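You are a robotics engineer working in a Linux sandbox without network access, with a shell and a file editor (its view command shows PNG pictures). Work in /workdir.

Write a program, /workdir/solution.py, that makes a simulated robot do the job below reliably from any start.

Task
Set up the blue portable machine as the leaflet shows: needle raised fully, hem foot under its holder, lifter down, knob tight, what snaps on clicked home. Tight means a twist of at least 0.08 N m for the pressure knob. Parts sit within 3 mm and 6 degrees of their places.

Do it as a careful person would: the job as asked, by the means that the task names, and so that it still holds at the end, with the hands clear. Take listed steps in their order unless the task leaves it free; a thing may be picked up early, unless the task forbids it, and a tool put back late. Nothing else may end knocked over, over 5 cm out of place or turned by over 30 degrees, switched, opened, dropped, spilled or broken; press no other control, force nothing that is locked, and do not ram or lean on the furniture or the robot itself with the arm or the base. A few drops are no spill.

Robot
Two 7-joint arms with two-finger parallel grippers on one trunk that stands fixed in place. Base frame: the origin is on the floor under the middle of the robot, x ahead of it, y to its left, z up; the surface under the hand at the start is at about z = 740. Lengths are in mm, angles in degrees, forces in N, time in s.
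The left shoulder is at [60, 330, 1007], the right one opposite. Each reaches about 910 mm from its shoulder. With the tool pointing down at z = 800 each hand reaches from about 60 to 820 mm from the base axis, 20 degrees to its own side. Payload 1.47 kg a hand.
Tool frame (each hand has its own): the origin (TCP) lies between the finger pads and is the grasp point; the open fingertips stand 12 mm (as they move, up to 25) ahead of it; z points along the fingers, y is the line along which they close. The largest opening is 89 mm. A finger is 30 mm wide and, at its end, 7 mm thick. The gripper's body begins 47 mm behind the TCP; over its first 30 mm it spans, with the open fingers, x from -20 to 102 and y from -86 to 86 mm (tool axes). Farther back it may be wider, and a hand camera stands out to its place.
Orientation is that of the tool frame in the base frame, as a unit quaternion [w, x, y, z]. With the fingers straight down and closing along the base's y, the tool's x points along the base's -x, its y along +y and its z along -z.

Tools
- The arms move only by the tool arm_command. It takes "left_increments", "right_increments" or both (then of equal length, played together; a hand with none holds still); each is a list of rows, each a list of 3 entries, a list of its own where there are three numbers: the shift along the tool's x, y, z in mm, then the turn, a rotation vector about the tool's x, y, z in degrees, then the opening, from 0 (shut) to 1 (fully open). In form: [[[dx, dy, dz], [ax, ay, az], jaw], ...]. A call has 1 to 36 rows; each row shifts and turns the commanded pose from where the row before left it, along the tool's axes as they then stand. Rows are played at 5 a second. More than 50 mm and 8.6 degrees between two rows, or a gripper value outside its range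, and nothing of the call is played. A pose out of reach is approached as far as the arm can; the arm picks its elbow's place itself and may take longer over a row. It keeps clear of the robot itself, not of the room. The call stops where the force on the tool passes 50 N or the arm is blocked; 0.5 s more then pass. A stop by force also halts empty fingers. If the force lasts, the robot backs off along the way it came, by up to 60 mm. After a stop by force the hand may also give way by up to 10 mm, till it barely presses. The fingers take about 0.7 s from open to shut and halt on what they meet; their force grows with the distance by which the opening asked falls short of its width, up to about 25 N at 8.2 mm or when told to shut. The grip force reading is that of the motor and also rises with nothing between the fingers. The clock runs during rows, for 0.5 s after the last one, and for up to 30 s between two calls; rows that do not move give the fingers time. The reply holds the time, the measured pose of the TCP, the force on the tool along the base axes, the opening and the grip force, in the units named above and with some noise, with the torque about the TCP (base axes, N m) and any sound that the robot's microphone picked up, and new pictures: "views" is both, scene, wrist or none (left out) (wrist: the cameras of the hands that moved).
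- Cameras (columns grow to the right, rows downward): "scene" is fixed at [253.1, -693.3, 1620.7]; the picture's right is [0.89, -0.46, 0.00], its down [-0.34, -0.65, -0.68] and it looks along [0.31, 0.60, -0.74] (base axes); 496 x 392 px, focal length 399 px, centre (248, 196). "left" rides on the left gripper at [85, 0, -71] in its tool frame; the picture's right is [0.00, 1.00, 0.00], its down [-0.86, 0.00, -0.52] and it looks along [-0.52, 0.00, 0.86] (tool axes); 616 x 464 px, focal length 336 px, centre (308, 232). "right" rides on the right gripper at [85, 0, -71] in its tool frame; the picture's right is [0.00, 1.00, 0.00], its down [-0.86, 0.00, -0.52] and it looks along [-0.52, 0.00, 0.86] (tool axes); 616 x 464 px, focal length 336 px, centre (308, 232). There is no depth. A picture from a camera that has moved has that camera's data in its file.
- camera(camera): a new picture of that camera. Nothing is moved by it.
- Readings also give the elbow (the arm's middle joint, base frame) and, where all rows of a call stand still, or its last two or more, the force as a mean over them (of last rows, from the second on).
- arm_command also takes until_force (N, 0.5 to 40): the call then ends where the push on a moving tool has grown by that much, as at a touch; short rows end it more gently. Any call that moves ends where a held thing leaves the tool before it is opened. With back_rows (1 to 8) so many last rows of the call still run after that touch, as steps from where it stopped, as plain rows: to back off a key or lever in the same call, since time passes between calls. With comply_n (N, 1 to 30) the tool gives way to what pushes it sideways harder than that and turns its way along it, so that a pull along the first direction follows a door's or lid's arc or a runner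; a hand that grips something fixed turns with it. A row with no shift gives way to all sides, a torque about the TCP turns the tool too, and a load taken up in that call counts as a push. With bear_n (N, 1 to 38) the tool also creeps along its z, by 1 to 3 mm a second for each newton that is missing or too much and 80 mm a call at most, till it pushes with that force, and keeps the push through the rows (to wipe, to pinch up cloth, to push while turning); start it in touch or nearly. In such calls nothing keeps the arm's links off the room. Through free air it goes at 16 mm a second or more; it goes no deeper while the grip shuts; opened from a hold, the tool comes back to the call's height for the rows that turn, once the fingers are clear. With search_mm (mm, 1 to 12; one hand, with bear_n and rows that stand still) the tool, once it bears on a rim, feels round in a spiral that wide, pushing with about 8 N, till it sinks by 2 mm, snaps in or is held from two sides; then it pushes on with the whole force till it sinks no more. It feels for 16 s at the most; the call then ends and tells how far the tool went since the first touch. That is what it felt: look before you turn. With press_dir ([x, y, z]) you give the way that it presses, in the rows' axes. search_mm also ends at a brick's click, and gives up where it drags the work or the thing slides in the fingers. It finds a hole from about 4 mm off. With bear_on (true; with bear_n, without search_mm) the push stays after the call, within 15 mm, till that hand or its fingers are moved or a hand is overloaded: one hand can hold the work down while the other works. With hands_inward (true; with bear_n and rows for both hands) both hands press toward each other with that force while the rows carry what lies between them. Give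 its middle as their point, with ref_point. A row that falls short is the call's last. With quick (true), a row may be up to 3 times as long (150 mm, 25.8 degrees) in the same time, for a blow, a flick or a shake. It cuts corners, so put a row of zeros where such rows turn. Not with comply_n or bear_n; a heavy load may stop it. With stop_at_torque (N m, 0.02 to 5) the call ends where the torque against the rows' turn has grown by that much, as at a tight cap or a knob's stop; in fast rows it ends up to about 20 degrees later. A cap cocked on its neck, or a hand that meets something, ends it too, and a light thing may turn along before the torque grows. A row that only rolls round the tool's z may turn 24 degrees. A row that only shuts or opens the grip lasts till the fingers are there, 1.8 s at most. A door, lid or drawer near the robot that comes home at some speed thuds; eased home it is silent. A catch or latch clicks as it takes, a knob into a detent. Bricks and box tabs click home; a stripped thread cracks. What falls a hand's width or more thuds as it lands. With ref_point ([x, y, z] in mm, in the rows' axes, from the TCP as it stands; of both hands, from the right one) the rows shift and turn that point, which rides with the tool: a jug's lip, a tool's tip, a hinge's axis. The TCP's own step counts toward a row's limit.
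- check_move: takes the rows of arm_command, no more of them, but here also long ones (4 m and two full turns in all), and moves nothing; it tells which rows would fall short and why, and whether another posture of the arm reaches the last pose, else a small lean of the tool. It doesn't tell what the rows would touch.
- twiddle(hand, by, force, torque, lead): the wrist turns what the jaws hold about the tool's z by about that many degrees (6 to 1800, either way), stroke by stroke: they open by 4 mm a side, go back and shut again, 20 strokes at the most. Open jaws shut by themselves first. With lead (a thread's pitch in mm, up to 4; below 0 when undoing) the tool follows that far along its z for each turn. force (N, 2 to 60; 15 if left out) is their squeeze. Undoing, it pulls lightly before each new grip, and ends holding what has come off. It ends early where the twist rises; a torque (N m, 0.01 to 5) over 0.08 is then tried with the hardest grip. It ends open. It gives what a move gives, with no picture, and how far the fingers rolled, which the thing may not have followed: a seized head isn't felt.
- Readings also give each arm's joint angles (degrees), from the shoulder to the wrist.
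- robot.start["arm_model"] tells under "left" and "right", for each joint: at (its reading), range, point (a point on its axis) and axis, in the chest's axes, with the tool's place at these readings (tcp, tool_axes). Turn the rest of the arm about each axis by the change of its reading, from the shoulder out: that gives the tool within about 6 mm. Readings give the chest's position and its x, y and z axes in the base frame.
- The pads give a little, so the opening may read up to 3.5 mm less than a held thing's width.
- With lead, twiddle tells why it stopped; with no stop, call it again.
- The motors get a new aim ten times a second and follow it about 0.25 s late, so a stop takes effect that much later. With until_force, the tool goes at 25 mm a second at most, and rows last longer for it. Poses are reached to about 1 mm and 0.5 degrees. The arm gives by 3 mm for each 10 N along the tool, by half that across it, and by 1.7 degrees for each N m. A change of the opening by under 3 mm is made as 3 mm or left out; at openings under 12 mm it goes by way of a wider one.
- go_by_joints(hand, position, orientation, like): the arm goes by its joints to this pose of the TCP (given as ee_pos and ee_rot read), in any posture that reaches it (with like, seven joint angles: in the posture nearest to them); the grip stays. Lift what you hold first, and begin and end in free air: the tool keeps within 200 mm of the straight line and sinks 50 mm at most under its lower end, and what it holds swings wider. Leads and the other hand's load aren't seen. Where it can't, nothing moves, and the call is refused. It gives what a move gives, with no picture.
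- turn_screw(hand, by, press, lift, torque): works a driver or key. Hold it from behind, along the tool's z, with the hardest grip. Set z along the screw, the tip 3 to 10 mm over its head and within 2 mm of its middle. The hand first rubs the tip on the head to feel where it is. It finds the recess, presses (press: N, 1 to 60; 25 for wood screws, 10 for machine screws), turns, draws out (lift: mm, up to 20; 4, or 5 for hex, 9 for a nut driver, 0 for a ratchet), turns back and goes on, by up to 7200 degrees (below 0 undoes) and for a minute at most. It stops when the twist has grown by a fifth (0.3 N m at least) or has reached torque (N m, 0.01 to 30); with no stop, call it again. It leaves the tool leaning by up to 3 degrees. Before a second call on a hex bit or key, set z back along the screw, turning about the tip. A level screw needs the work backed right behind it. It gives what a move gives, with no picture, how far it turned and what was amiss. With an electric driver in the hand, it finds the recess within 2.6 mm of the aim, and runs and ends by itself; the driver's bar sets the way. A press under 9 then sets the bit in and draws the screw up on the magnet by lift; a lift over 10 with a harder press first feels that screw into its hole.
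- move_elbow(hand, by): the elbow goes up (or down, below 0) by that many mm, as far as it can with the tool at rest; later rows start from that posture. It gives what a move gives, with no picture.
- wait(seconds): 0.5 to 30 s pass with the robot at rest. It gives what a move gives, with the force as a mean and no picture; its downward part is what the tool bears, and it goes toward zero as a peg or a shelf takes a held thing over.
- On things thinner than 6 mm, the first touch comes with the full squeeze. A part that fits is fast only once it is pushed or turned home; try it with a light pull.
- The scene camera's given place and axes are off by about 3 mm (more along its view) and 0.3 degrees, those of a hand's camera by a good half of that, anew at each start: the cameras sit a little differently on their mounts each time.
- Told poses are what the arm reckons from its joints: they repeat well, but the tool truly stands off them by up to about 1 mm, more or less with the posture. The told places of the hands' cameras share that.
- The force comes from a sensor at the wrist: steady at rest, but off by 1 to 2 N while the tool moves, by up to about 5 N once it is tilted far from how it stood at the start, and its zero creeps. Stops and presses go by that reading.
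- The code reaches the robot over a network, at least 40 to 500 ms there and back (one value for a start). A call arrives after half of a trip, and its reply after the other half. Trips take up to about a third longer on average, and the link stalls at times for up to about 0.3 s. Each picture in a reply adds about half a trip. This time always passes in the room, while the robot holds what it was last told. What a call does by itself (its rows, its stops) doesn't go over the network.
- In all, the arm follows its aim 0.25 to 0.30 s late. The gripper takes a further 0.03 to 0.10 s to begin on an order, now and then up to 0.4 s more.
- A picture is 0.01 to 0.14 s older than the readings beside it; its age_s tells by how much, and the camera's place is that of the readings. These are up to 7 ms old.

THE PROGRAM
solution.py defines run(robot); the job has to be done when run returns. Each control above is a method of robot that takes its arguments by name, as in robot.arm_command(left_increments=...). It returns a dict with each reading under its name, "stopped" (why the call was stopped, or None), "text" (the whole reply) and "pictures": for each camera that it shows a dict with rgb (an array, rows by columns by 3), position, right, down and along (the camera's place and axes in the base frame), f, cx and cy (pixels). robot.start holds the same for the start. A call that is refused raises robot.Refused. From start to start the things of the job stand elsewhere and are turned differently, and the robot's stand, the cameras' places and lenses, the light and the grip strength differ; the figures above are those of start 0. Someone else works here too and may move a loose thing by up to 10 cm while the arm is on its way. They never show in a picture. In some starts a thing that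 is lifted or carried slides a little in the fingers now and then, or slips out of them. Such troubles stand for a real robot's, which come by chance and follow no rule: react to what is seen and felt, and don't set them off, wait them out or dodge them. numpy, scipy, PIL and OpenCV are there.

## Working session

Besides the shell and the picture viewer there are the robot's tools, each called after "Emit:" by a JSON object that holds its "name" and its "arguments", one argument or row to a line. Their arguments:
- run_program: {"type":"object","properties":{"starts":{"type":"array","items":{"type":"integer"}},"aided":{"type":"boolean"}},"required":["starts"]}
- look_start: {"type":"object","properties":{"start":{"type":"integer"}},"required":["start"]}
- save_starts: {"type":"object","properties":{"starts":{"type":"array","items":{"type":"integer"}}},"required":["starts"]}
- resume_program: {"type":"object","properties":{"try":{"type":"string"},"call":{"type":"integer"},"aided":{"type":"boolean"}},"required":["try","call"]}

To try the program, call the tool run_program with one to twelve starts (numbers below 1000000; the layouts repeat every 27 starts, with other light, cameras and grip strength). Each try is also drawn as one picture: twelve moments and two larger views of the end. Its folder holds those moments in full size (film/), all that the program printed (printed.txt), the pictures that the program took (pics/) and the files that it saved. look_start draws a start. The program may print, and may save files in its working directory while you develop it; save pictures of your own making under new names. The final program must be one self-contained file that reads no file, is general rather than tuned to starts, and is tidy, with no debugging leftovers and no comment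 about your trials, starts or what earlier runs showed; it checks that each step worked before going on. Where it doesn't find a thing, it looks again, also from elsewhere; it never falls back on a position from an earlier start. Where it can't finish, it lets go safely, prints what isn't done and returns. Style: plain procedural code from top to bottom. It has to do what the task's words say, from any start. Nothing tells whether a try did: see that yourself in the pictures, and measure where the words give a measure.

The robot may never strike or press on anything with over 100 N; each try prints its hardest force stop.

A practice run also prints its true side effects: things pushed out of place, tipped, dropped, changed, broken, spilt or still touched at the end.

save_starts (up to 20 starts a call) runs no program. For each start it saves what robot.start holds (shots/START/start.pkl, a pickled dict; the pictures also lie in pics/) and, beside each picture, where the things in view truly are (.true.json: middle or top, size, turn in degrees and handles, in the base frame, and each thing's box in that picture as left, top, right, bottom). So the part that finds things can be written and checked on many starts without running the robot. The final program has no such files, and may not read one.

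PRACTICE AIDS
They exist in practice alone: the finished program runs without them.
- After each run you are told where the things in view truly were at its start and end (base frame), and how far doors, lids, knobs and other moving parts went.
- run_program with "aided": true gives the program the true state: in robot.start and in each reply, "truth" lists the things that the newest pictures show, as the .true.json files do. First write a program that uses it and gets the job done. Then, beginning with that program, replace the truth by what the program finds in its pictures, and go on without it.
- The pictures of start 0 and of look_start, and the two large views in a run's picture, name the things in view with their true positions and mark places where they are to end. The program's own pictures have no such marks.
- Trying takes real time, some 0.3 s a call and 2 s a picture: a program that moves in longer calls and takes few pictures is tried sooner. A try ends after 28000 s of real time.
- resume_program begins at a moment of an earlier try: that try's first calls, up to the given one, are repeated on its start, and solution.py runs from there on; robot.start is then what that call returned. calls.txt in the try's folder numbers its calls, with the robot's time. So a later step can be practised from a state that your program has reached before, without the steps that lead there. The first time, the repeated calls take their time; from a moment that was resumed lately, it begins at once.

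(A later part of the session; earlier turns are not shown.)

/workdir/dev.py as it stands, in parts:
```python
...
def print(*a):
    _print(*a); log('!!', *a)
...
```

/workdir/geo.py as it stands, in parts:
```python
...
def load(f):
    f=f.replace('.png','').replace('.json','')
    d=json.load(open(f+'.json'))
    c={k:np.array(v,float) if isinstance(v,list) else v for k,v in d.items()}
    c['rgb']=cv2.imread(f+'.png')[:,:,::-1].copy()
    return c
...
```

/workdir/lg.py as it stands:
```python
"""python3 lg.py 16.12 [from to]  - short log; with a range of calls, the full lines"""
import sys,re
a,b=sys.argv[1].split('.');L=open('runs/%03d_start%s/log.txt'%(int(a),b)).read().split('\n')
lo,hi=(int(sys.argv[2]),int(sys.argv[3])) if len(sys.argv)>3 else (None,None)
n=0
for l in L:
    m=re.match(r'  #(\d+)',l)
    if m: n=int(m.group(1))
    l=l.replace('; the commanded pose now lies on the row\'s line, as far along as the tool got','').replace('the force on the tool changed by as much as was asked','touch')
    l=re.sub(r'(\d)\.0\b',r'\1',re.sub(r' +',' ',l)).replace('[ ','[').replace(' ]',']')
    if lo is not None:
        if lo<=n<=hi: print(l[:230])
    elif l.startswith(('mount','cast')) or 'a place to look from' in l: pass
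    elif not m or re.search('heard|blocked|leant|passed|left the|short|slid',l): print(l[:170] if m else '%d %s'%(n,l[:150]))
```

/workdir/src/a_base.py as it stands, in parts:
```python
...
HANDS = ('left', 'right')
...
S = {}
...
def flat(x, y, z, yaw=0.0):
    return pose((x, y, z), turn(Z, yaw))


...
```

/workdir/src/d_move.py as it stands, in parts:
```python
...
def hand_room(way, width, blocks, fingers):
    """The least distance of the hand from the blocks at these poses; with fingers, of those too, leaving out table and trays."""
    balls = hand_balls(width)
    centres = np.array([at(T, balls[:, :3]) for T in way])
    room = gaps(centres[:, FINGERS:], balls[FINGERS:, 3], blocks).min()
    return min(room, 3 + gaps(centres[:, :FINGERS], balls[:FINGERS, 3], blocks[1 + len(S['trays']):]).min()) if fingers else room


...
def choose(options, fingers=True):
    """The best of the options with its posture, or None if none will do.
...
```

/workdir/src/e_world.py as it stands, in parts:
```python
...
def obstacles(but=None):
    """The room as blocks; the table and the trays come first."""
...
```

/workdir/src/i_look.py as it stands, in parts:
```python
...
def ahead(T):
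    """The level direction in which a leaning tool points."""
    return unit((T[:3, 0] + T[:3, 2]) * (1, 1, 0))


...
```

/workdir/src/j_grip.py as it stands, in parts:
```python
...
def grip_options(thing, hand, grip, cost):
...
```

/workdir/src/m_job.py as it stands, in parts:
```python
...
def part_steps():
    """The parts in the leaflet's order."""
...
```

```bash
cd /workdir && cat src/m_job.py src/b_arm.py
```

```text
# ---------------------------------------------------------------- the job

TRIES = 9


def part_step(name, kind, seat, holds, entry, **more):
    """One part of the leaflet.

    seat: its place in the machine's frame; entry: how high over that it first meets the machine;
    stuck: from what height on it has not found its way in; past: how far beyond the seat the fingers may aim;
    rise, up, back: where the tool waits over the seat and looks from; push: the forces that it gets while still held;
    press: the opening and the height at which fingertips can press on it; topples: it may be let go only once it is fast;
    swings: angles by which the tool must be able to turn about the seat."""
    step = dict(name=name, kind=kind, seat=flat(*seat), holds=holds, other_holds=[], entry=entry, stuck=3.5, past=2.5,
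                rise=entry + 12, up=8, back=48, slide=0, free=seat[2] > TOP, swings=(), snaps=False, push=(), press=None,
                topples=False, place=put_on, finish=see_home)
    return {**step, **more}


def part_steps():
    """The parts in the leaflet's order."""
    def holds(width, height, *leans):
        return [hold(width, height, lean, cost=25 * k) for k, lean in enumerate(leans)]

    def on_post(side, z):
        return (*SOCKETS[side][:2], z)

    cover_holds = [hold(5.2, 4.4, lean, 0, RIB, yaw, range(-57, 58, 3), cost=abs(lean - 25))
                   for yaw in (0, 180) for lean in (10, 25, 38, 50, 56, 62)]
    cover_holds += [hold(25.2, 4.4, lean, 0, RIB, yaw + skew, cost=abs(lean - 25) + 3 * abs(skew) + 20)
                    for yaw in (90, -90) for skew in range(-27, 28, 9) for lean in (10, 25, 38, 52, 60)]
    extension_holds = {yaw: [hold(57, 26, lean, x, 0, yaw, (0, -10, 10), cost=abs(x) + abs(lean - 25))
                             for lean in (0, 25, 40, 55) for x in (0, -20, 20)] for yaw in (0, 180)}
    end_holds = [hold(57, 37, lean, x, 0, yaw, (0, -10, 10, -20, 20), cost=100 + abs(x))
                 for lean in (0, 3, 15, 40, 60) for x in (-46, -36, 36, 46) for yaw in (0, 180)]
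    foot_holds = [hold(12.5, -1.5, lean, 7, 0, yaw, range(-30, 31, 10), cost=lean) for yaw in (0, 180) for lean in (10, 25, 45, 60)]
    return [
        part_step('bobbin case', 'case', (0, 0, 38.5), holds(32.5, 7.5, 52), 6, rise=32, press=(24, 13)),
        part_step('wound bobbin', 'bobbin', (0, 0, 42.2), holds(20.8, 6.5, 52), 9.5, rise=28, stuck=7, past=-3.8, thread='red'),
        part_step('hook cover', 'cover', (0, 0, 58.5), [hold(5.2, 4.4, 52, 1, RIB)], 4, other_holds=cover_holds,
                  back=62, stuck=2.8, snaps=True, press=(0, 3)),
        part_step('bed extension', 'extension', (33, 71.5, 12), extension_holds[0], 7, other_holds=extension_holds[180] + end_holds,
                  rise=25, slide=17, back=70, up=35, finish=push_along),
        part_step('empty bobbin', 'bobbin', WINDER, holds(20.8, 1.2, 40, 52, 64), 17.5,
                  stuck=6, snaps=True, push=(25,), press=(8, 11.5), thread=None),
        part_step('pressure knob', 'knob', STUD, holds(26, 3, 27, 38), 15, stuck=10, swings=(45, -45), finish=tighten),
        *[part_step(side + ' spool post', 'post', on_post(side, 238.5), holds(6, 14, 42, 54), 8.5,
                    stuck=5.5, snaps=True, push=(25, 31, 37), press=(8, 13), topples=True) for side in HANDS],
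        *[part_step(side + ' felt', 'felt', on_post(side, 251.5), holds(29.5, -1.5, 40, 52), 62, stuck=25, press=(10, 5)) for side in HANDS],
        *[part_step(colour + ' reel', 'reel', on_post(side, 256.5), holds(30, 14, 40, 52), 57, stuck=25, press=(10, 42), thread=colour)
          for side, colour in zip(HANDS, ('red', 'yellow'))],
        *[part_step(side + ' spool cap', 'cap', on_post(side, 298.5), holds(14, 4.5, 40, 52), 15,
                    stuck=11, snaps=True, push=(18,), press=(16, 4)) for side in HANDS],
        part_step('hem foot', 'foot', (46.2, 0, BED), [hold(12.5, -1.5, 67, 2)], 0,
                  other_holds=foot_holds, rise=2, back=60, up=22, place=slip_under, finish=set_straight),
    ]


def fit(step):
    """Bring a part to its seat, unless it was last seen there, and make it fast."""
    if not S['placed'] or any(map(holding, HANDS)):
        S['placed'] = []
        step['place'](fetch(step), step)
    step['finish'](step)


def persist(action, *what):
    """Do something, trying again after trouble."""
    moved = False
    for S['setbacks'] in range(TRIES):
        try:
            if moved:
                find_machine()
                moved = False
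            return action(*what)
        except Trouble as trouble:
            for hand in HANDS:
                holding(hand)
                back_out(hand)
            if S['setbacks'] == TRIES - 1:
                raise
            print('Trying again:', trouble)
            moved = moved or isinstance(trouble, Moved)


def run(robot):
    *steps, foot = part_steps()
    todo = [(step['name'], fit, step) for step in steps] + [('needle', raise_needle), (foot['name'], fit, foot), ('lifter', lower_lifter)]
    try:
        begin(robot)
        notice(find_machine(), PARTS, S['machine'][:3, 3], 450)
        S['views'] = [survey(*view) for view in AROUND[2::-1]]
        while todo:
            persist(*todo[0][1:])
            todo.pop(0)
    except Trouble as trouble:
        print('Giving up: %s. Not done: %s.' % (trouble, ', '.join(job[0] for job in todo)))
    for hand in HANDS:
        try:
            if holding(hand):
                set_down(hand)
            park(hand)
        except Trouble as trouble:
            print('While clearing the hands:', trouble)

# ---------------------------------------------------------------- the arms' geometry

LOW = vec(-175, -116, -175, -3, -175, -95, -175)
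HIGH = vec(175, 118, 175, 181, 175, 178, 175)
SHOULDER = {'left': vec(60, 330, 1007), 'right': vec(60, -330, 1007)}
SENSE = {'left': vec(-1, 1, -1, 1, -1, 1, -1), 'right': np.ones(7)}
UPPER, FORE, PALM = vec(52.5, 0, 293), vec(-77.5, 0, 342.5), vec(-76, 0, 246.8)
FLIP = np.diag([-1.0, -1.0, 1.0])
WIDEST = 88.7
FOREARM = np.array([(0, 0, 58), (0, 55, 46), (60, 62, 38), (115, 40, 42), (160, 10, 54), (220, 0, 60), (290, 0, 78)])
FINGERS, ARM = 14, 10
NEVER = 1000


def spin(axis, angles):
    i, j = (0, 1) if axis == 'z' else (2, 0)
    R = np.zeros(np.shape(angles) + (3, 3)) + np.eye(3)
    R[..., i, i] = R[..., j, j] = np.cos(angles)
    R[..., j, i] = np.sin(angles)
    R[..., i, j] = -np.sin(angles)
    return R


def links(hand, joints):
    """Elbow, wrist, tool and joint axes for rows of joint angles."""
    a = np.radians(np.atleast_2d(joints) * SENSE[hand])
    R, axes, frames = np.eye(3), [], []
    for k, axis in enumerate('zyzyzyz'):
        R = R @ spin(axis, a[:, k])
        frames.append(R)
        axes.append(R[:, :, 2 if axis == 'z' else 1] * SENSE[hand][k])
    elbow = SHOULDER[hand] + frames[2] @ UPPER
    wrist = elbow + frames[3] @ FORE
    tcp = wrist + frames[5] @ PALM
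    pivots = [SHOULDER[hand] + 0 * tcp] * 3 + [elbow, wrist, wrist, tcp]
    return dict(elbow=elbow, wrist=wrist, p=tcp, R=R @ FLIP, axes=np.stack(axes, 1), pivots=np.stack(pivots, 1))


def tool_pose(hand, joints):
    arm = links(hand, joints)
    return pose(arm['p'][0], arm['R'][0])


def postures(hand, T, step=4.0):
    """Rows of joint angles that put the tool at T, one for each angle of the last joint and each branch."""
    last = np.arange(-170, 171, step)
    R6 = T[:3, :3] @ FLIP @ spin('z', -np.radians(last * SENSE[hand][6]))
    span = T[:3, 3] - R6 @ PALM - SHOULDER[hand]
    d = np.linalg.norm(span, axis=1, keepdims=True)
    u, la, lb = span / d, np.linalg.norm(UPPER), np.linalg.norm(FORE)
    out = []
    with np.errstate(invalid='ignore', divide='ignore'):
        a4 = np.arccos((d[:, 0] ** 2 - la ** 2 - lb ** 2) / (2 * la * lb))
        a4 += np.arctan2(UPPER[0], UPPER[2]) - np.arctan2(FORE[0], FORE[2])
        local = (spin('y', -a4) @ UPPER + FORE) / d
        ux, uz = np.sum(u * R6[:, :, 0], 1), np.sum(u * R6[:, :, 2], 1)
        for bend in (1, -1):
            a6 = np.arctan2(-ux, uz) + bend * np.arccos(local[:, 2] / np.hypot(ux, uz))
            R5 = R6 @ spin('y', -a6)
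            v = np.einsum('nij,ni->nj', R5, u) * np.sign(local[:, :1])
            a5 = -np.arctan2(v[:, 1], v[:, 0])
            R3 = R5 @ spin('z', -a5) @ spin('y', -a4)
            for s in (1, -1):
                a1, a3 = np.arctan2(s * R3[:, 1, 2], s * R3[:, 0, 2]), np.arctan2(s * R3[:, 2, 1], -s * R3[:, 2, 0])
                q = np.degrees(np.c_[a1, s * np.arccos(R3[:, 2, 2]), a3, a4, a5, a6]) * SENSE[hand][:6]
                out.append(np.c_[wrap(q), last])
        q = np.vstack(out)
        return q[np.all((q > LOW) & (q < HIGH), 1)]


def between(A, B, step, degrees):
    """Poses along the straight way from A to B, with B and without A."""
    rv = rotvec(A[:3, :3].T @ B[:3, :3])
    d = B[:3, 3] - A[:3, 3]
    n = int(max(np.linalg.norm(d) / step, np.linalg.norm(rv) / degrees)) + 1
    return [shifted(A @ nudge(np.r_[0, 0, 0, rv * k / n]), d * k / n) for k in range(1, n + 1)]


def follow(hand, joints, T):
    """The least change of the joints that takes the tool to a nearby pose, and what it then misses by."""
    for _ in range(3):
        arm = links(hand, joints)
        miss = np.c_[T[:3, 3] - arm['p'], 200 * np.radians(rotvec(T[:3, :3] @ arm['R'].transpose(0, 2, 1)))]
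        J = np.concatenate([np.cross(arm['axes'], arm['p'][:, None] - arm['pivots']), 200 * arm['axes']], 2)
        step = J @ np.linalg.solve(J.transpose(0, 2, 1) @ J + 4 * np.eye(6), miss[..., None])
        joints = joints + np.clip(np.degrees(step[..., 0]), -25, 25)
    return joints, np.linalg.norm(miss, axis=1)


def tip_depth(width):
    """How far the fingertips stand ahead of the tool's origin at this opening."""
    return np.sqrt(55.0 ** 2 - (width / 2 - 8.9) ** 2) - 30.0


def hand_balls(width):
    """The hand as balls (x, y, z, radius) in the tool's frame; the first ones are the fingers."""
    w, tip = width / 2, tip_depth(width)
    half = [(x, w + 4, tip - 4, 4) for x in (-11, 0, 11)]
    half += [(x, w + 6, tip - z, 6) for x in (-9, 9) for z in (14, 26)]
    half += [(x, w + 10, tip - 42, 11) for x in (-7, 7)]
    half += [(0, w + 26, tip - 56, 17), (0, w + 30, tip - 72, 17), (0, 28, -75, 29), (0, 18, -115, 39)]
    balls = [(x, s * y, z, r) for x, y, z, r in half for s in (1, -1)]
    balls += [(-42, y, z, 17) for y in (-18, 18) for z in (-93, -112)]
    return np.array(balls + [(87, 0, -81, 24), (58, 0, -108, 18), (0, 0, -160, 44), (0, 0, -205, 48), (0, 0, -245, 52)])


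def arm_balls(hand, joints, width, load=()):
    """Centres of the balls of hand, load and arm for rows of joint angles, and their radii."""
    arm = links(hand, joints)
    tool = np.vstack([np.reshape(load, (-1, 4)), hand_balls(width)])
    centres = [np.einsum('nij,kj->nki', arm['R'], tool[:, :3]) + arm['p'][:, None]]
    forward, bulge = arm['axes'][:, 4] * SENSE[hand][4], arm['axes'][:, 5] * np.sign(SHOULDER[hand][1])
    centres += [(arm['wrist'] - back * forward + aside * bulge)[:, None] for back, aside, _ in FOREARM] + [arm['elbow'][:, None]]
    return np.concatenate(centres, 1), np.r_[tool[:, 3], FOREARM[:, 2], 92]


def block(T, x0, x1, y0, y1, z0, z1):
    return inv(T @ flat((x0 + x1) / 2, (y0 + y1) / 2, (z0 + z1) / 2)), vec(x1 - x0, y1 - y0, z1 - z0) / 2


def gaps(centres, radii, blocks):
    """Each ball's distance from the nearest block."""
    gap = np.full(centres.shape[:-1], 500.0)
    for back, half in blocks:
        d = np.abs(at(back, centres)) - half
        gap = np.minimum(gap, np.linalg.norm(np.maximum(d, 0), axis=-1) + np.minimum(d.max(-1), 0))
    return gap - radii


def strain(hand, joints):
    """How awkward postures are: near the joints' ends, stretched out, folded up, with a straight wrist, or with the elbow low or aside."""
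    arm = links(hand, joints)
    spare = np.minimum(joints - LOW, HIGH - joints)
    cost = np.sum(np.maximum(0, 25 - spare) ** 2, 1) * 0.2 + NEVER * (spare.min(1) < 3) + 0.15 * np.maximum(0, 20 - np.abs(joints[:, 5])) ** 2
    upper, span = arm['elbow'] - SHOULDER[hand], arm['wrist'] - SHOULDER[hand]
    length = np.linalg.norm(span, axis=1)
    cost += 0.08 * np.maximum(0, length - 610) ** 2 + 0.02 * np.maximum(0, 300 - length) ** 2 + NEVER * ((length > 646) | (length < 205))
    side = np.cross(span, Z)
    cost += 0.15 * np.abs(np.sum(upper * side, 1)) / (np.linalg.norm(side, axis=1) + 1)
    cost += 0.3 * np.maximum(0, 60 - upper[:, 2]) + np.maximum(0, np.abs(joints[:, 0]) - 90)
    return cost + 0.15 * (np.abs(joints[:, 2]) + 0.5 * np.abs(joints[:, 4]))
```

```bash
cd /workdir && cat dev.py; cat pl.py | head -40; ls -t tmp/*.py | head -12; python3 lg.py 47.78 | tail -32 | head -22; cat src/i_look.py
```

```text
# ---- development only
import time, pickle, traceback, base64
np.set_printoptions(precision=1, suppress=True, linewidth=200)
KEYS = {(359, 157, 1155): 0, (352, 172, 1133): 1, (380, 92, 1154): 2, (392, 246, 1094): 3, (366, 140, 1112): 4, (383, 87, 1076): 5, (373, 118, 1132): 6, (415, 205, 1081): 7, (337, 201, 1166): 8, (340, 195, 1162): 9, (363, 147, 1155): 10, (372, 122, 1126): 11, (361, 152, 1139): 12, (332, 208, 1182): 13, (362, 147, 1136): 14, (444, 336, 1121): 15, (362, 150, 1138): 16, (346, 184, 1172): 17, (370, 128, 1103): 18, (349, 176, 1119): 19}
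DEV = dict(n=-1, pic=-1, h='left', log=open('log.txt', 'w'), clock=0, fit=None)
_print = print
def log(*a):
    _print(*a, file=DEV['log'], flush=True)
def print(*a):
    _print(*a); log('!!', *a)
def start_id(robot):
    p = np.array(robot.start['left_ee_pos'])
    return next((n for k, n in KEYS.items() if np.abs(p - k).max() < 2), None)
_note = note
def note(reply):
    r = _note(reply)
    DEV['n'] += 1; DEV['clock'] = reply['clock']
    extra = [l for l in reply['text'].split('\n') if not l.startswith(('left_', 'right_', 'left joints', 'right joints', 'clock', 'chest', 'It is shown', 'truth', 'stops so far'))]
    h = DEV['h']
    if DEV['n']:
        log('  #%d t%.0f %s' % (DEV['n'], reply['clock'], h[0]), S[h]['T'][:3, 3], 'F', S[h]['force'], 'tz %.2f' % (S[h]['torque'] @ S[h]['T'][:3, 2]), 'w', S[h]['width'], DEV.pop('what', ''), ' | '.join(extra).replace('; the commanded pose is now the measured one', '')[:300])
    return r
_play = play
def play(hand, rows, **o):
    DEV['h'] = hand; DEV['what'] = ' '.join('%s=%s' % (k, v) for k, v in o.items() if k != 'press_dir')
    return _play(hand, rows, **o)
_travel = travel
def travel(hand, goal):
    DEV['h'] = hand; DEV['what'] = 'travel'
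    if type(S['robot']).__name__ != 'Spy':
        rb = S['robot']; g = rb.go_by_joints
        class Spy:
            spied = True
            def __getattr__(self, k): return getattr(rb, k)
            def go_by_joints(self, **k):
                q0 = S[k['hand']]['joints']
                try: r = g(**k)
                except rb.Refused as e:
                    log('   refused', q0.round().tolist(), np.round(k['like']).tolist(), str(e)[:300]); raise
                q = np.array(r[k['hand'] + '_joint angles'])
                if np.abs(q - k['like']).max() > 6: log('   OTHER POSTURE', q0.round().tolist(), np.round(k['like']).tolist(), q.round().tolist())
                return r
        S['robot'] = Spy()
    r = _travel(hand, goal)
    if not r: log('travel refused')
    return r
_look = look
def look(h):
    p = _look(h); DEV['n'] += 1; DEV['pic'] += 1; p['n'] = DEV['pic']
    log('  #%d P%d picture %s w %.1f' % (DEV['n'], p['n'], h, S[h]['width']))
    return p
_fit_edges = fit_edges
def fit_edges(pics, models, *a, **k):
    x, share = _fit_edges(pics, models, *a, **k)
    DEV['fit'] = pics, models(x), share
    DEV['fits'] = DEV.get('fits', [])[-20:] + [DEV['fit']]
    return x, share
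def overlay(tag):
    pics, models, share = DEV['fit']
    pic = pics[-1]; uv = project(pic, models[-1][:, :3]); ok = shows(pic, models[-1][:, :3])
    if not ok.any(): ok[:] = True
    r = np.clip(np.ptp(uv[ok], axis=0).max() / 2 + 15, 50, 260); s = 200 / r; o = (uv[ok].max(0) + uv[ok].min(0)) / 2 - r
    im = cv2.warpAffine(pic['rgb'][:, :, ::-1], np.array([[s, 0, -o[0] * s], [0, s, -o[1] * s]]), (400, 400), flags=cv2.INTER_CUBIC)
    im = np.clip(255 * (im / 255 * 1.1) ** 0.8, 0, 255).astype(np.uint8)
    for p, k in zip(np.clip((uv - o) * s, -999, 999), ok):
        cv2.circle(im, (int(p[0] * 8), int(p[1] * 8)), 7, (0, 255, 0) if k else (0, 0, 255), -1, cv2.LINE_AA, 3)
    cv2.putText(im, '%d %s %.2f' % (pic.get('n', -1), tag, share), (3, 14), 0, 0.5, (0, 255, 255), 1)
    cv2.imwrite('dbg_%03d_%s.jpg' % (pic.get('n', -1), tag), im)
    return share
def six(T):
    return np.r_[T[:3, 3], rotvec(T[:3, :3])]
def wrapped(f, after):
    def g(*a, **k):
        t = time.process_time()
        try: r = f(*a, **k)
        except Trouble as e:
            after(e, time.process_time() - t, *a); raise
        after(r, time.process_time() - t, *a)
        return r
    return g
def bad(r): return isinstance(r, Trouble)
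calibrate = wrapped(calibrate, lambda r, t, h: (log('mount', h, S[h]['mount'].tolist()), log('cast', h, S[h]['cast'].tolist())))
find_machine = wrapped(find_machine, lambda r, t: bad(r) or log('machine', [*map(float, S['machine'][:3, 3].round(2)), round(float(yaw_of(S['machine'])), 2)]))
notice = wrapped(notice, lambda r, t, *a: log('notice %.1fs' % t, ' '.join('%s(%d,%d,%d|%d %.2f%s)' % (v['kind'], *v['T'][:3, 3], yaw_of(v['T']), v['score'], ' ' + (thread_of(v) or '') if v['kind'] in ('bobbin', 'reel') else '') for v in r)))
locate = wrapped(locate, lambda r, t, pics, kind, *a: log('locate', kind, six(r[0]), '%.2f' % r[1], overlay('loc') and ''))
find_marks = wrapped(find_marks, lambda r, t, *a: log('marks', r if bad(r) else r[0], '%.2f' % overlay('marks'), 'M', S['machine'][:3, 3], '%.2f' % yaw_of(S['machine'])))
begin_at = wrapped(begin_at, lambda r, t, o, what, *a: log('begin_at', what, '%.1fs' % t, r if bad(r) else (r['hand'], 'cost %d' % r['cost'], 'head %d lean %d' % (np.degrees(np.arctan2(*ahead(r['way'][-1])[1::-1])), np.degrees(np.arccos(np.clip(-r['way'][-1][2, 2], -1, 1)))), S[r['hand']]['joints'].round().tolist())))
_measure_held = measure_held
def measure_held(hand, pic):
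    try: return _measure_held(hand, pic)
    finally:
        held = S[hand]['held']
        if held:
            P = pic['tool'] @ inv(held['G']); share = max(f[2] for f in DEV['fits'] if f[0][-1].get('n') == pic['n'])
            DEV['fit'] = [pic], [placed(P, edges_seen(PARTS[held['kind']], P, pic))], share
            log('held moved', six(held['first'] @ inv(held['G'])), '%.2f' % overlay('held'))
height_over = wrapped(height_over, lambda r, t, *a: log('   height %.1f' % r))
gauge = wrapped(gauge, lambda r, t, h, *a: bad(r) or log('gauged %.1f' % sunk(S[h]['held'])))
press_on = wrapped(press_on, lambda r, t, *a: log('pressed', a[2], r if bad(r) else '%.1f' % r))
twist_on = wrapped(twist_on, lambda r, t, *a: log('   twist %.3f' % r))
def best_overlay(tag):
    DEV['fit'] = max([f for f in DEV['fits'] if f[0][-1].get('n') == DEV['pic']] or DEV['fits'], key=lambda f: f[2])
    return overlay(tag)
inspect = wrapped(inspect, lambda r, t, step: log('inspect', r if bad(r) else six(r[1]), '%.2f' % best_overlay('insp')))
foot_offset = wrapped(foot_offset, lambda r, t, *a: log('foot offset', r if bad(r) else six(r)))
note_fitted = wrapped(note_fitted, lambda r, t, step, Q: log('fitted' if not bad(r) else 'NOT FITTED', step['name'], six(Q), 'clicks', S['clicks']))
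mark_angle = wrapped(mark_angle, lambda r, t, pic: log('mark', r))
lifter_angle = wrapped(lifter_angle, lambda r, t, pic: log('lifter', r))
_persist = persist
def persist(action, *what):
    log('=====', action.__name__, what[0]['name'] if what else '', 'call', DEV['n'], 't %.0f' % DEV['clock'], 'cpu %.0f' % time.process_time())
    pickle.dump({k: v for k, v in S.items() if k not in ('robot', 'views')}, open('state_%04d.pkl' % DEV['n'], 'wb'))
    return _persist(action, *what)
_run = run
def run(robot):
    try: _run(robot)
    except Exception: print(traceback.format_exc())
    log('===== END t %.0f cpu %.0f' % (DEV['clock'], time.process_time()))
def only(robot, names, views=(2, 1, 0)):
    steps = {s['name']: s for s in part_steps()}
    try:
        begin(robot)
        notice(find_machine(), PARTS, S['machine'][:3, 3], 450)
        S['views'] = [survey(*AROUND[k]) for k in views]
        for name in names:
            try: persist(fit, steps[name]) if name in steps else persist(globals()[name])
            except Trouble as e:
                print('Not done:', name, e); S['placed'] = []
                if any(S[h]['held'] for h in HANDS): break
        for hand in HANDS: park(hand)
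    except Exception:
        print(traceback.format_exc())
    _print('\n' * 2000)

def resume(robot, state=None, **jaw):
    S.update(robot=robot, clicks=0, setbacks=0, machine=None, room=None, things=[], trays=[], fitted=[], placed=[], lost=None, sore=[])
    for hand in HANDS: S[hand] = dict(jaw=WIDEST, held=None, way=None, mount=np.zeros(6), cast=np.zeros(3))
    if state: S.update(pickle.loads(base64.b64decode(state)))
    note(robot.start)
    for hand in HANDS: S[hand]['jaw'] = jaw.get(hand, S[hand]['width'])
import re,sys,glob
thr=float(sys.argv[2]) if len(sys.argv)>2 else 1.3
for l in open(glob.glob('/workdir/runs/%03d_%s/printed.txt'%(int(sys.argv[1].split('.')[0]),'start'+sys.argv[1].split('.')[1] if '.' in sys.argv[1] else '*'))[0]):
    l=l.rstrip()
    if not l.strip(): continue
    m=re.match(r'\s+#(\d+) t\d+ \w (\[.*?\]) F \[(.*?)\] T \[(.*?)\] w (\S+)(.*)',l)
    if m:
        F=[float(v) for v in m.group(3).split()]
        x=re.sub(r'stopped in row (\d+) \(\w+ hand\): (the force on the tool changed by as much as was asked)?',r'STOP\1 ',m.group(6)).split('; the commanded')
        x=x[0]+(' '+l[l.find('heard'):] if 'heard' in l and len(x)>1 else '')
        if max(map(abs,F))>thr or x.strip(): print(m.group(1),' '.join(m.group(2).split()),F,[float(v) for v in m.group(4).split()],m.group(5),x[:200])
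    elif ' picture ' in l: print(' '.join(l.split()[:2]),end='; ')
    else: print(l)
tmp/t31.py
tmp/e3.py
tmp/t32.py
tmp/t30.py
tmp/e2.py
tmp/e1.py
tmp/slips.py
tmp/t34.py
tmp/t33.py
tmp/t24.py
tmp/t23.py
tmp/t22.py
80 begin_at the place of the wound bobbin 0.1s ('left', 'cost 44', 'head 0 lean 51', [49, 35, 0, 115, 77, -38, -39])
82 inspect [0.1 -0.4 0.3 0. -0. -0.] 1.00
82 fitted wound bobbin [0.1 -0.4 0.3 0. -0. -0.] clicks 0
82 ===== fit hook cover call 82 t 113 cpu 25
87 notice 4.0s bobbin(514,221,743|0 1.00 ) foot(485,285,756|20 0.84) knob(625,244,745|0 0.70)
91 notice 4.5s post(804,-410,746|0 0.97) reel(748,-390,744|0 0.93 red) reel(726,-451,744|0 0.90 yellow) felt(631,-348,752|0 0.88) felt(609,-408,752|0 0.8
95 notice 4.8s bobbin(516,222,743|0 1.00 ) extension(455,-162,740|153 0.94) knob(627,244,743|0 0.70)
98 notice 3.1s cover(851,72,744|-135 0.76)
100 begin_at the hook cover 2.6s ('left', 'cost 530', 'head -45 lean 52', [9, 48, 5, 83, 84, 22, -110])
102 notice 1.6s cover(851,70,741|-135 0.91)
102 locate cover [851.5 70.5 740. 0. -0. -135.5] 0.89 
105 locate cover [851.6 70.5 740. 0. -0. -135.5] 0.53 
107 !! Trying again: the hook cover does not stay where it was seen
109 begin_at the hook cover 2.1s ('left', 'cost 553', 'head -36 lean 60', [17, 47, -3, 88, 121, 24, -133])
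111 notice 1.3s cover(825,-1,740|-135 0.91)
111 !! Trying again: the hook cover is not where it was seen
111 begin_at the hook cover 8.6s no arm reaches the hook cover
111 !! Trying again: no arm reaches the hook cover
111 begin_at the hook cover 8.5s no arm reaches the hook cover
111 !! Trying again: no arm reaches the hook cover
111 begin_at the hook cover 8.0s no arm reaches the hook cover
111 !! Trying again: no arm reaches the hook cover


# ---------------------------------------------------------------- looking around

AROUND = [(-40, 270, 340), (0, -390, 340), (-190, -20, 340), (200, 0, 470), (200, -260, 470),
          (-210, 270, 340), (-210, -320, 340), (60, 400, 340), (130, -480, 340), (-120, -560, 340)]
ON_MACHINE = [(10, 10, 210, BED), (10, -140, 230, BED), (55, -50, 230, TOP), (55, -170, 230, TOP), (30, 75, 230, 12)]


def bearing(hand, point):
    return np.degrees(np.arctan2(*(point - SHOULDER[hand])[1::-1]))


def ahead(T):
    """The level direction in which a leaning tool points."""
    return unit((T[:3, 0] + T[:3, 2]) * (1, 1, 0))


def view_pose(target, distance, R):
    """The tool's pose, with these axes, at which its camera looks at the target from that distance."""
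    camera = pose(R=R) @ MOUNT
    return pose(target - camera[:3, 2] * distance - camera[:3, 3], R)


def look_at(target, distance, leans=(31, 40), hands=HANDS):
    options = [dict(hand=hand, way=[view_pose(target, distance + more, aim(heading, lean))], width=S[hand]['width'], margin=12,
                    cost=0.5 * abs(heading) + more + 3 * abs(lean - leans[0]) + 0.1 * np.linalg.norm(target - SHOULDER[hand]),
                    **({} if S[hand]['held'] else dict(gape=WIDEST)))
               for hand in hands for lean in leans for heading in range(-75, 76, 15) for more in (0, 70)]
    return look(begin_at(options, 'a place to look from')['hand'])


def calibrate(hand):
    for shift in (0 * X, -50 * X, 60 * Z, 80 * X):
        go(hand, shifted(here(hand), shift))
        pic = look(hand)
        mount = mount_error(pic)
        if mount is not None:
            S[hand].update(mount=mount, cast=colour_cast(pic))
            return
    raise Trouble('the %s camera does not show its own fingers clearly' % hand)


def begin(robot):
    S.update(robot=robot, clicks=0, setbacks=0, machine=None, room=None, things=[], trays=[], fitted=[], placed=[], lost=None, sore=[], views=[])
    for hand in HANDS:
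        S[hand] = dict(jaw=WIDEST, held=None, way=None, mount=np.zeros(6), cast=np.zeros(3))
    note(robot.start)
    for hand in HANDS:
        S[hand]['rest'] = S[hand]['joints']
    for hand in HANDS:
        rest = pose((440, 0.95 * SHOULDER[hand][1], 1130), aim(0, 31))
        S[hand]['rest'] = best_posture(hand, [rest], obstacles())[0]
        park(hand)
        calibrate(hand)
        park(hand)


def find_machine():
    """Look down on the table till the machine's top shows whole; gives that picture."""
    for y in (30, 250, -250):
        target = vec(590, y, TABLE)
        for distance in (500, 540, 470):
            pic = look_at(target, distance)
            middle, M = machine_in(pic)
            if M is not None:
                S.update(machine=M, room=pose(M[:3, 3]) if S['room'] is None else S['room'])
                return pic
            if middle is None:
                break
            target = vec(middle[0] - 30, middle[1], TABLE)
    raise Trouble('the blue machine is not to be seen')


def glance(target, distance, leans, kinds, reach, deck):
    """Note the loose things of these kinds within reach of a target; gives the picture, or None if there is no way to take it."""
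    try:
        pic = look_at(target, distance, leans)
    except Trouble as trouble:
        print('A view is left out:', trouble)
        return None
    notice(pic, kinds, target, reach, deck)
    return pic


def survey(x, y, distance, deck=0, kinds=PARTS):
    """Look for loose things around a point of the machine's frame."""
    leans = (52, 60) if deck == BED else (40, 31, 48) if x > 150 else (31, 40)
    return glance(at(S['machine'], (x, y, deck)), distance, leans, kinds if deck else PARTS, 230, deck)


def thread_of(thing):
    return max(('red', 'yellow'), key=thing.get) if max(thing['red'], thing['yellow']) > 0.15 else None


def seek(step):
    """The known things that may be the step's part; till there is one, looks around, first where a part was last lost."""
    views = [(*view, 0) for view in AROUND] + ON_MACHINE
    if S['lost'] is not None:
        views = sorted(views + [(*S['lost'][:2], 300, 0)], key=lambda view: np.linalg.norm(S['lost'][:2] - view[:2]))
    views += [(x + 40, y + 50, distance - 60, 0) for x, y, distance in AROUND]
    while True:
        things = [thing for thing in S['things'] if thing['kind'] == step['kind']]
        fitting = [thing for thing in things if thread_of(thing) == step.get('thread', thread_of(thing))]
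        unsure = [thing for thing in things if not (thread_of(thing) or thing['checked'])]
        if any(thing['score'] > SURE or len(views) <= len(AROUND) for thing in fitting):
            return fitting
        if unsure:
            unsure[0]['checked'] = True
            glance(unsure[0]['T'][:3, 3], 200, (62, 0) if 'thread' in step else (31, 48), [step['kind']], 130, unsure[0]['deck'])
        elif views:
            survey(*views.pop(0), [step['kind']])
        else:
            raise Trouble('the %s is not to be seen' % step['name'])


def find_marks(pic, centre, least=0.4):
    """Correct the machine's pose by what the picture shows of it around a point of its frame."""
    M = flat(*S['machine'][:2, 3], TABLE, yaw_of(S['machine']))
    marks = marks_seen(pic, M)
    marks = marks[np.all(np.abs(marks[:, :3] - centre) < (75, 75, 90), 1)]
    if centre[2] < TOP - 20:
        pic = masked(pic, M, BODY[:1])
        marks = marks[(marks[:, 2] > 25) | (centre[1] > 45)]

    def model(x):
        return placed(M @ pose(centre) @ flat(*x) @ pose(-centre), marks)

    grid = [vec(x, y, 0, 0) for x in np.arange(-6, 6.1, 0.75) for y in np.arange(-6, 6.1, 0.75)]
    support = edge_support(pic, np.array([model(x) for x in grid])) - 0.006 * np.linalg.norm(grid, axis=1)
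    x, share = fit_edges([pic], lambda x: [model(x)], (3, 3, 0.6, 0.4), (3, 2, 1.5), grid[np.argmax(support)])
    if share < least:
        raise Moved('the machine does not show where it stood')
    S['machine'] = M @ pose(centre) @ flat(*x) @ pose(-centre)
    return x, share
```

```bash
cd /workdir && cat tmp/t31.py; cat src/a_base.py | head -120; grep -n "cover" src/g_parts.py src/h_find.py src/k_place.py | head -20
```

```text
from dv import *
s=pickle.load(open('runs/046_start46/state_0707.pkl','rb')); S.update(s)
step=part_steps()[-1]
print(S['machine'][:3,3],yaw_of(S['machine']),S['trays'])
S['things']=[];S['room']=pose(S['room'][:3,3])
for P in (flat(462,8,740,40),flat(432,-30,740,-39),flat(432,-30,740,0),flat(490,-30,740,0),flat(490,85,740,0),flat(490,200,740,0),flat(490,200,740,30)):
  for hand in HANDS:
   for k in (0,):
    opts=grip_options(dict(kind='foot',T=P,deck=0),hand,step['holds'][k],0)
    plan=choose(opts)
    o=opts[0]
    print(P[:2,3],round(yaw_of(P)),hand,k,plan and (round(plan['cost']),plan['joints'].round()), round(hand_room(o['way'],o['width'],obstacles(),True),1), round(best_posture(hand,o['way'],obstacles())[1]))
for hand in HANDS:
    for k,grip in enumerate(step['holds']):
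        o=seat_options(step,hand,grip)[0]
        print(hand,k,round(hand_room(o['way'],o['width'],obstacles(),False),1), round(best_posture(hand,o['way'],obstacles())[1]))
import contextlib
import heapq

import cv2
import numpy as np
from scipy.spatial.transform import Rotation

X, Y, Z = np.eye(3)
HANDS = ('left', 'right')
TABLE = 740.0
CHANCE = np.random.default_rng(0)
S = {}


class Trouble(Exception):
    """A step did not work out; the text says what was seen or felt."""


class Moved(Trouble):
    """The machine may have been shifted and has to be found anew."""


# ---------------------------------------------------------------- poses

def vec(*v):
    return np.array(v, float)


def unit(v):
    return np.asarray(v, float) / np.linalg.norm(v)


def turn(axis, deg):
    return Rotation.from_rotvec(unit(axis) * np.radians(deg)).as_matrix()


def pose(p=(0, 0, 0), R=np.eye(3)):
    T = np.eye(4)
    T[:3, :3], T[:3, 3] = R, p
    return T


def flat(x, y, z, yaw=0.0):
    return pose((x, y, z), turn(Z, yaw))


def inv(T):
    return pose(-T[:3, :3].T @ T[:3, 3], T[:3, :3].T)


def at(T, p):
    return np.asarray(p, float) @ T[:3, :3].T + T[:3, 3]


def shifted(T, d):
    return pose(T[:3, 3] + d, T[:3, :3])


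def swung(T, point, axis, deg):
    R = turn(axis, deg)
    return pose(point - R @ point, R) @ T


def rotvec(R):
    return np.degrees(Rotation.from_matrix(R).as_rotvec())


def nudge(x):
    """A pose from a shift (mm) and a rotation vector (degrees)."""
    return pose(x[:3], Rotation.from_rotvec(np.radians(x[3:6])).as_matrix())


def yaw_of(T):
    return np.degrees(np.arctan2(T[1, 0], T[0, 0]))


def wrap(deg):
    return (deg + 180) % 360 - 180


def aim(heading, lean, roll=180):
    """Tool axes: fingers leaning from straight down toward the heading; roll 180 has the camera on top."""
    return turn(Z, heading) @ turn(Y, -lean) @ np.diag([-1.0, 1.0, -1.0]) @ turn(Z, roll)

src/g_parts.py:51:    'cover': flat_part(
src/h_find.py:90:    return (0, 180) if kind in ('cover', 'extension') else (0,)
src/h_find.py:103:    lean = 8 if kind == 'cover' else 0.1
src/h_find.py:182:    if kind == 'cover':
src/h_find.py:201:        if kind == 'cover':
```

```bash
cd /workdir && sed -n 1,110p src/g_parts.py; cat > tmp/t40.py <<'EOF'
from dv import *
import dv, time
step=part_steps()[2]
def trial(state, P, never):
    S.update(pickle.load(open(state,'rb'))); S['things']=[t for t in S['things'] if t['kind']!='cover']
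    thing=dict(kind='cover',T=P,deck=0,score=0.8); S['things'].append(thing)
    dv.NEVER=never
    opts=[]
    for hand in HANDS:
        for grip in step['other_holds']: opts+=grip_options(thing,hand,grip,400)
    t=time.time(); plan=choose(opts)
    if plan is None: print(P[:3,3],'none',round(time.time()-t)); return
    T=plan['way'][-1]
    print(P[:3,3],plan['hand'],'cost',round(plan['cost']),'w',plan['grip']['width'],'skew',plan['skew'],'gape',plan['gape'],'head %d lean %d'%(np.degrees(np.arctan2(*ahead(T)[1::-1])), np.degrees(np.arccos(-T[2,2]))),plan['joints'].round(),'room',round(hand_room(plan['way'],plan['width'],obstacles(thing),True),1),round(time.time()-t))
for never in (1000,3000):
    trial('runs/047_start84/state_0096.pkl',flat(843,75,740,-51),never)
    trial('runs/047_start84/state_0096.pkl',flat(845,75,743,-51),never)
    trial('runs/047_start78/state_0082.pkl',flat(825,-1,740,-135),never)
EOF
cat > tmp/r.sh <<'EOF'
#!/bin/bash
cd /workdir && python3 -c "import sys; sys.path.insert(0,'/workdir'); sys.argv=sys.argv[1:]; exec(open(sys.argv[0]).read())" "$@"
EOF
chmod +x tmp/r.sh; tmp/r.sh tmp/t40.py
```

```text
# ---------------------------------------------------------------- what the parts look like
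# Each part's frame lies on its underside, turned as the machine's frame when the part is in its place.
# edges: what shows from above; level: the height of the main ones; drums: (radius, from, to) of round bodies;
# patches: points on and around the part with the colours that they may have; size: half length, half width, height;
# stands: the heights over the table at which the part may stand in its tray.

COLOURS = dict(white=(0.07, -0.13, 0.65, 0.17, 0.17, 0.55), pale=(0.09, -0.15, 0.5, 0.17, 0.19, 0.6),
               grey=(0.05, -0.09, -0.25, 0.13, 0.15, 0.65), dark=(0.08, -0.14, -0.8, 0.22, 0.22, 0.9),
               dim=(0, -0.1, -1.2, 0.8, 0.8, 1.7), metal=(0.08, -0.12, 0.4, 0.25, 0.28, 1.1),
               green=(-0.6, -0.58, -0.5, 0.35, 0.3, 0.8), mint=(-0.36, -0.15, -0.3, 0.28, 0.15, 1.1),
               blue=(-0.27, 0.14, 0.0, 0.24, 0.16, 1.0), wood=(0.3, -0.41, -0.3, 0.16, 0.18, 1.0),
               red=(1.1, -0.1, -0.5, 0.6, 0.4, 1.3), yellow=(0.3, -1.3, -0.3, 0.3, 0.65, 1.3))


def ring(r, z):
    return arc(vec(0, 0, z), r, int(12 + 2.4 * r))


def round_part(rims, drums, patches, tray, stands=(4,)):
    size = np.max(drums, 0)[[0, 0, 2]]
    patches = [(ring(r, z), colour) for r, z, colour in patches] + [(ring(size[0] + 6, 0), tray + ' wood')]
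    return dict(edges=np.vstack([ring(*rim) for rim in rims]), level=rims[0][1], drums=drums, patches=patches,
                size=size, boxes=[(-r, r, -r, r, low, high) for r, low, high in drums], stands=stands, yaws=[0])


def flat_part(edges, level, patches, boxes, stands, yaws):
    return dict(edges=np.vstack(edges), level=level, drums=[], patches=patches,
                size=np.max(boxes, 0)[1::2], boxes=boxes, stands=stands, yaws=yaws)


RIB = -22.9
FOOT_OUTLINE = [(17.6, 7.9), (0, 8.2), (-5.2, 7.9), (-10.1, 6.5), (-12.5, 4.8), (-12.4, 1.4), (-17.6, 1.4), (-17.7, -2.6),
                (-11, -2.8), (-3.4, -3.6), (-1.2, -6.4), (17.6, -6.6)]
FOOT_BARS = np.array([(-2.2, y, 1.2) for y in (-2, -1, 0, 1, 2)] + [(18.4, y, 1.9) for y in (-5.5, -4.5, 5, 6, 7)])
PARTS = {
    'case': round_part([(16.15, 13), (12.25, 13)], [(16.15, 0, 13)], [(14, 13, 'dark')], 'mint'),
    'bobbin': round_part([(10.3, 11.5), (2.85, 11.5)], [(10.3, 0, 11.5)], [(6.8, 11.5, 'white'), (0.6, 11.5, 'dim')], 'mint'),
    'knob': round_part([(11, 16), (12.85, 13.8)], [(12.85, 0, 13.8), (11, 0, 16)], [(8, 16, 'metal'), (1, 16, 'metal')], 'mint'),
    'post': round_part([(7.9, 13), (2.55, 74.3)], [(7.9, 10, 13), (2.9, 0, 74)],
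                       [(5.5, 13, 'pale'), (0.5, 45, 'pale grey'), (0.5, 73, 'pale')], 'grey', (7,)),
    'felt': round_part([(14.9, 5), (3.3, 5)], [(14.9, 0, 5)], [(10, 5, 'green')], 'grey', (12, 4)),
    'reel': round_part([(15, 42), (4.3, 42)], [(15, 0, 42)], [(12, 42, 'white'), (7, 42, 'white')], 'grey'),
    'cap': round_part([(15.6, 4), (6.9, 14), (3, 14)], [(15.6, 0, 4), (6.9, 0, 14)], [(12, 4, 'dark'), (5, 14, 'dark')], 'grey'),
    'foot': flat_part(
        [outline([(x, y, 1.2) for x, y in FOOT_OUTLINE], 1.2), line((19, -6.3, 2.6), (19, 7.7, 2.6), 12), rectangle(-3.2, -1.1, -3.3, 3.4, 1.2, 1)], 1.2,
        [(rectangle(2, 15, -3, 6, 2), 'metal'), (line((-5, -1, 2), (-15, -0.5, 2)), 'metal')]
        + [(line(a, b), 'mint wood') for a, b in (((-18, 13, 0), (22, 13, 0)), ((-18, -11, 0), (22, -11, 0)), ((24, -8, 2), (24, 10, 2)))],
        [(-18, 19, -6.6, 8, 0, 5)], (16, 4), range(0, 360, 8)),
    'cover': flat_part(
        [rectangle(-24.3, 24.3, -36.5, 36.5, z) for z in (3, 0)] + [rectangle(-12.6, 12.6, RIB - 2.6, RIB + 2.6, 12, 2)], 3,
        [(rectangle(-19, 19, -12, 31, 3), 'grey'), (rectangle(-20, 20, -33, -14, 3), 'grey')]
        + [(side, 'mint wood') for side in np.array_split(rectangle(-30, 30, -42, 42, 2), 4)],
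        [(-24.3, 24.3, -36.5, 36.5, 0, 3), (-12.6, 12.6, RIB - 2.6, RIB + 2.6, 3, 12)], (0,), range(0, 180, 6)),
    'extension': flat_part(
        [line((-64.4, -28.3, 49.3), (64.4, -28.3, 49.3), 36), line((-45.4, 28.3, 49.3), (45.4, 28.3, 49.3), 26)]
        + [line((x, -28.3, 49.3), (x, 9.3, 49.3), 12) for x in (-64.4, 64.4)]
        + [arc(vec(x, 9.3, 49.3), 19, 9, a, a + 90) for x, a in ((45.4, 0), (-45.4, 90))], 49.3,
        [(rectangle(-55, 55, -20, 18, 50, 8), 'white'), (rectangle(-30, 30, -5, 5, 50, 8), 'white'),
         (rectangle(-80, 80, -44, 44, 25, 8), 'mint wood')],
        [(-65, 65, -28.5, 28.5, 0, 50)], (0,), range(0, 180, 4)),
}
PARTS['post']['held'] = dict(edges=np.vstack([ring(2.55, 74.3), arc(13 * Z, 7.9, 140), arc(13 * Z, 2.5, 20)]), drums=[(2.2, 13, 74)])
ROUND = [kind for kind in PARTS if PARTS[kind]['drums']]
[843.  75. 740.] left cost 923 w 5.2 skew -21 gape 46 head -72 lean 50 [-23.  89.  78.  49. -36.  52. -66.] room 4.4 8
[845.  75. 743.] left cost 713 w 5.2 skew -21 gape 88.7 head -72 lean 61 [-23.  80.  54.  55.  13.  45. -94.] room 2.9 8
[825.  -1. 740.] none 8
[843.  75. 740.] left cost 923 w 5.2 skew -21 gape 46 head -72 lean 50 [-23.  89.  78.  49. -36.  52. -66.] room 4.4 8
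[845.  75. 743.] left cost 713 w 5.2 skew -21 gape 88.7 head -72 lean 61 [-23.  80.  54.  55.  13.  45. -94.] room 2.9 8
[825.  -1. 740.] none 8
```

```bash
cd /workdir && cat src/k_place.py | sed -n '/^def slip_under/,$p'; ls runs/045_start101/state* runs/044_start74/state* | head -8; grep -o "cover([^)]*)" runs/045_start101/log.txt runs/044_start74/log.txt runs/044_start47/log.txt| head; grep -m1 "^machine" runs/045_start101/log.txt
```

```text
def slip_under(hand, step):
    """Slide the foot under its holder, toe to the front and heel raised so that the fingers clear the thumb screw, and leave it there."""
    line_up(hand, step)
    held, forward = S[hand]['held'], S['machine'][:3, 0]
    before_holder(hand, step, held['G'])
    find_marks(measure_held(hand, look(hand)), step['seat'][:3, 3])
    fingertips = at(held['G'], (-15, 0, tip_depth(held['width'])))
    S['placed'] = [('foot', step['seat'])]
    reach_under(hand, S['machine'] @ step['seat'] @ pose((-0.2, 0, max(2.4, 1.8 - fingertips[2])), turn(Y, -7)) @ held['G'])
    jaws(hand, held['width'] + 5)
    S[hand]['held'] = None
    go(hand, shifted(here(hand), 3 * Z - 3 * forward), shifted(here(hand), 4 * Z - 15 * forward), S[hand]['way'][1], step=5)
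    go(hand, S[hand]['way'][0])


def foot_offset(pic, seat):
    """The foot's pose in its seat's frame, sought on a grid by its outline, its two dark bars and its tone, warmer than the plate's."""
    plate = at(seat, [(x, y, 0) for x in range(6, 17, 2) for y in (-24, -20, -16, 16, 20, 24)])
    warm = np.clip((pic['tone'][..., 0] - np.median(sample(pic['tone'], project(pic, plate))[:, 0])) / 0.05, 0, 1)
    rim = outline([(x, y, 1.2) for x, y in FOOT_OUTLINE], 2)
    inner, core, outer = (rim[:, :3] + s * np.cross(Z, rim[:, 3:]) for s in (0.9, 2.5, -1.2))
    shifts = np.array([(x, y, 0) for x in np.arange(-14, 10.1, 0.5) for y in np.arange(-9, 9.1, 0.5)])
    moves, found = (shifts @ seat[:3, :3].T)[:, None], []
    for yaw in range(-30, 31, 2):
        P = seat @ flat(0, 0, 0, yaw)
        inside, outside = (sample(warm, project(pic, at(P, p) + moves)).mean(1) for p in (np.vstack([inner, core]), outer))
        bar, before, behind = (sample(pic['tone'], project(pic, at(P, FOOT_BARS + d * X) + moves))[..., 2] for d in (0, -1.8, 1.8))
        score = edge_support(pic, placed(P, PARTS['foot']['edges']) + np.dstack([moves, 0 * moves]), 0.7)
        score += inside - outside + 0.4 * np.tanh((before + behind) / 2 - bar).mean(1) - 0.004 * abs(yaw)
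        found.append((score.max(), (inside - outside)[score.argmax()], flat(*shifts[score.argmax()], yaw)))
    _, contrast, D = max(found, key=lambda f: f[0])
    if contrast < 0.39:
        S['placed'] = []
        raise Trouble('the foot does not show in its place')
    return D


def drag_foot(hand, step, D, shift):
    """Bear with the shut fingertips on the front of the foot, which lies at D, clear of the needle, and draw it along by shift."""
    seat = S['machine'] @ step['seat']
    G = corner_at(at(D, (min(-9, -10.5 - D[0, 3]), 0.5, 0)), aim(0, 78), 0)
    S[hand]['jaw'] = 0
    before_holder(hand, step, G)
    reach_under(hand, shifted(seat @ G, 7.5 * Z))
    feel(hand, shifted(here(hand), -8.5 * Z), 3, step=1.5)
    T = here(hand)
    glide(hand, T, T, shifted(T, seat[:3, :3] @ (shift + 0.4 * unit(shift))), step=3, rest=2, bear_n=3, press_dir=(-Z @ T[:3, :3]).tolist())
    glide(hand, shifted(here(hand), 9 * Z), step=3, rest=1)
    go(hand, shifted(here(hand), -15 * seat[:3, 0]), S[hand]['way'][0], step=10)


def push_foot(hand, step, D):
    """Find the bed by touch before the foot, which lies short of its seat at D, and push it on by its toe with the shut fingertips."""
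    seat = S['machine'] @ step['seat']
    G, forward = corner_at(vec(-19.5, D[1, 3] - 0.6, 0), aim(0, 75), 0), seat[:3, 0]
    start = shifted(seat @ G, (D[0, 3] - 4) * forward)
    S[hand]['jaw'] = 0
    before_holder(hand, step, G)
    go(hand, shifted(start, 7 * Z), step=8, rest=1)
    feel(hand, shifted(start, -3 * Z), 3, step=1.5)
    T = shifted(seat @ G, (here(hand)[2, 3] + 1.8 - start[2, 3]) * Z)
    glide(hand, shifted(T, (D[0, 3] - 4) * forward), rest=1)
    feel(hand, T, 4, step=1.5)
    go(hand, shifted(here(hand), 5 * Z - 10 * forward), S[hand]['way'][0], step=10)


def set_straight(step):
    """Check the foot under its holder and move it to its place while it lies off; if that does not help, draw it out to take it anew."""
    for tries_left in range(5, -1, -1):
        hand, pic = look_at_seat(step)
        find_marks(masked(pic, S['machine'] @ step['seat'], [(-24, 24, -11, 11, 0, 5)]), step['seat'][:3, 3], 0.25)
        D = foot_offset(pic, S['machine'] @ step['seat'])
        if abs(yaw_of(D)) > 7:
            break
        if abs(D[0, 3] + 0.2) < 1.9 and abs(D[1, 3]) < 1.2:
            return note_fitted(step, flat(*D[:3, 3]))
        if tries_left and abs(D[1, 3]) < 1.2 and D[0, 3] < 0:
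            push_foot(hand, step, D)
        elif tries_left:
            drag_foot(hand, step, D, -vec(max(0, D[0, 3]), D[1, 3], 0))
    drag_foot(hand, step, D, -(46 + D[0, 3]) * X)
    S.update(placed=[], lost=BED * Z)
    raise Trouble('the foot lay askew under its holder')
runs/044_start74/state_0015.pkl
runs/045_start101/state_0023.pkl
runs/045_start101/state_0060.pkl
runs/045_start101/state_0098.pkl
runs/045_start101/state_0190.pkl
runs/045_start101/state_0242.pkl
runs/045_start101/state_0287.pkl
runs/045_start101/state_0476.pkl
runs/045_start101/log.txt:cover(780,63,740|51 0.53)
runs/045_start101/log.txt:cover(778,62,741|52 0.75)
runs/045_start101/log.txt:cover(779,62,740|52 0.79)
runs/045_start101/log.txt:cover(344,253,740|59 0.83)
runs/044_start74/log.txt:cover(777,64,741|52 0.54)
runs/044_start74/log.txt:cover(778,62,744|52 0.71)
runs/044_start74/log.txt:cover(778,62,741|52 0.85)
runs/044_start74/log.txt:cover(341,255,740|59 0.90)
runs/044_start47/log.txt:cover(777,62,741|52 0.54)
runs/044_start47/log.txt:cover(780,63,743|52 0.74)
machine [593.97, 135.45, 740.0, -0.13]
```

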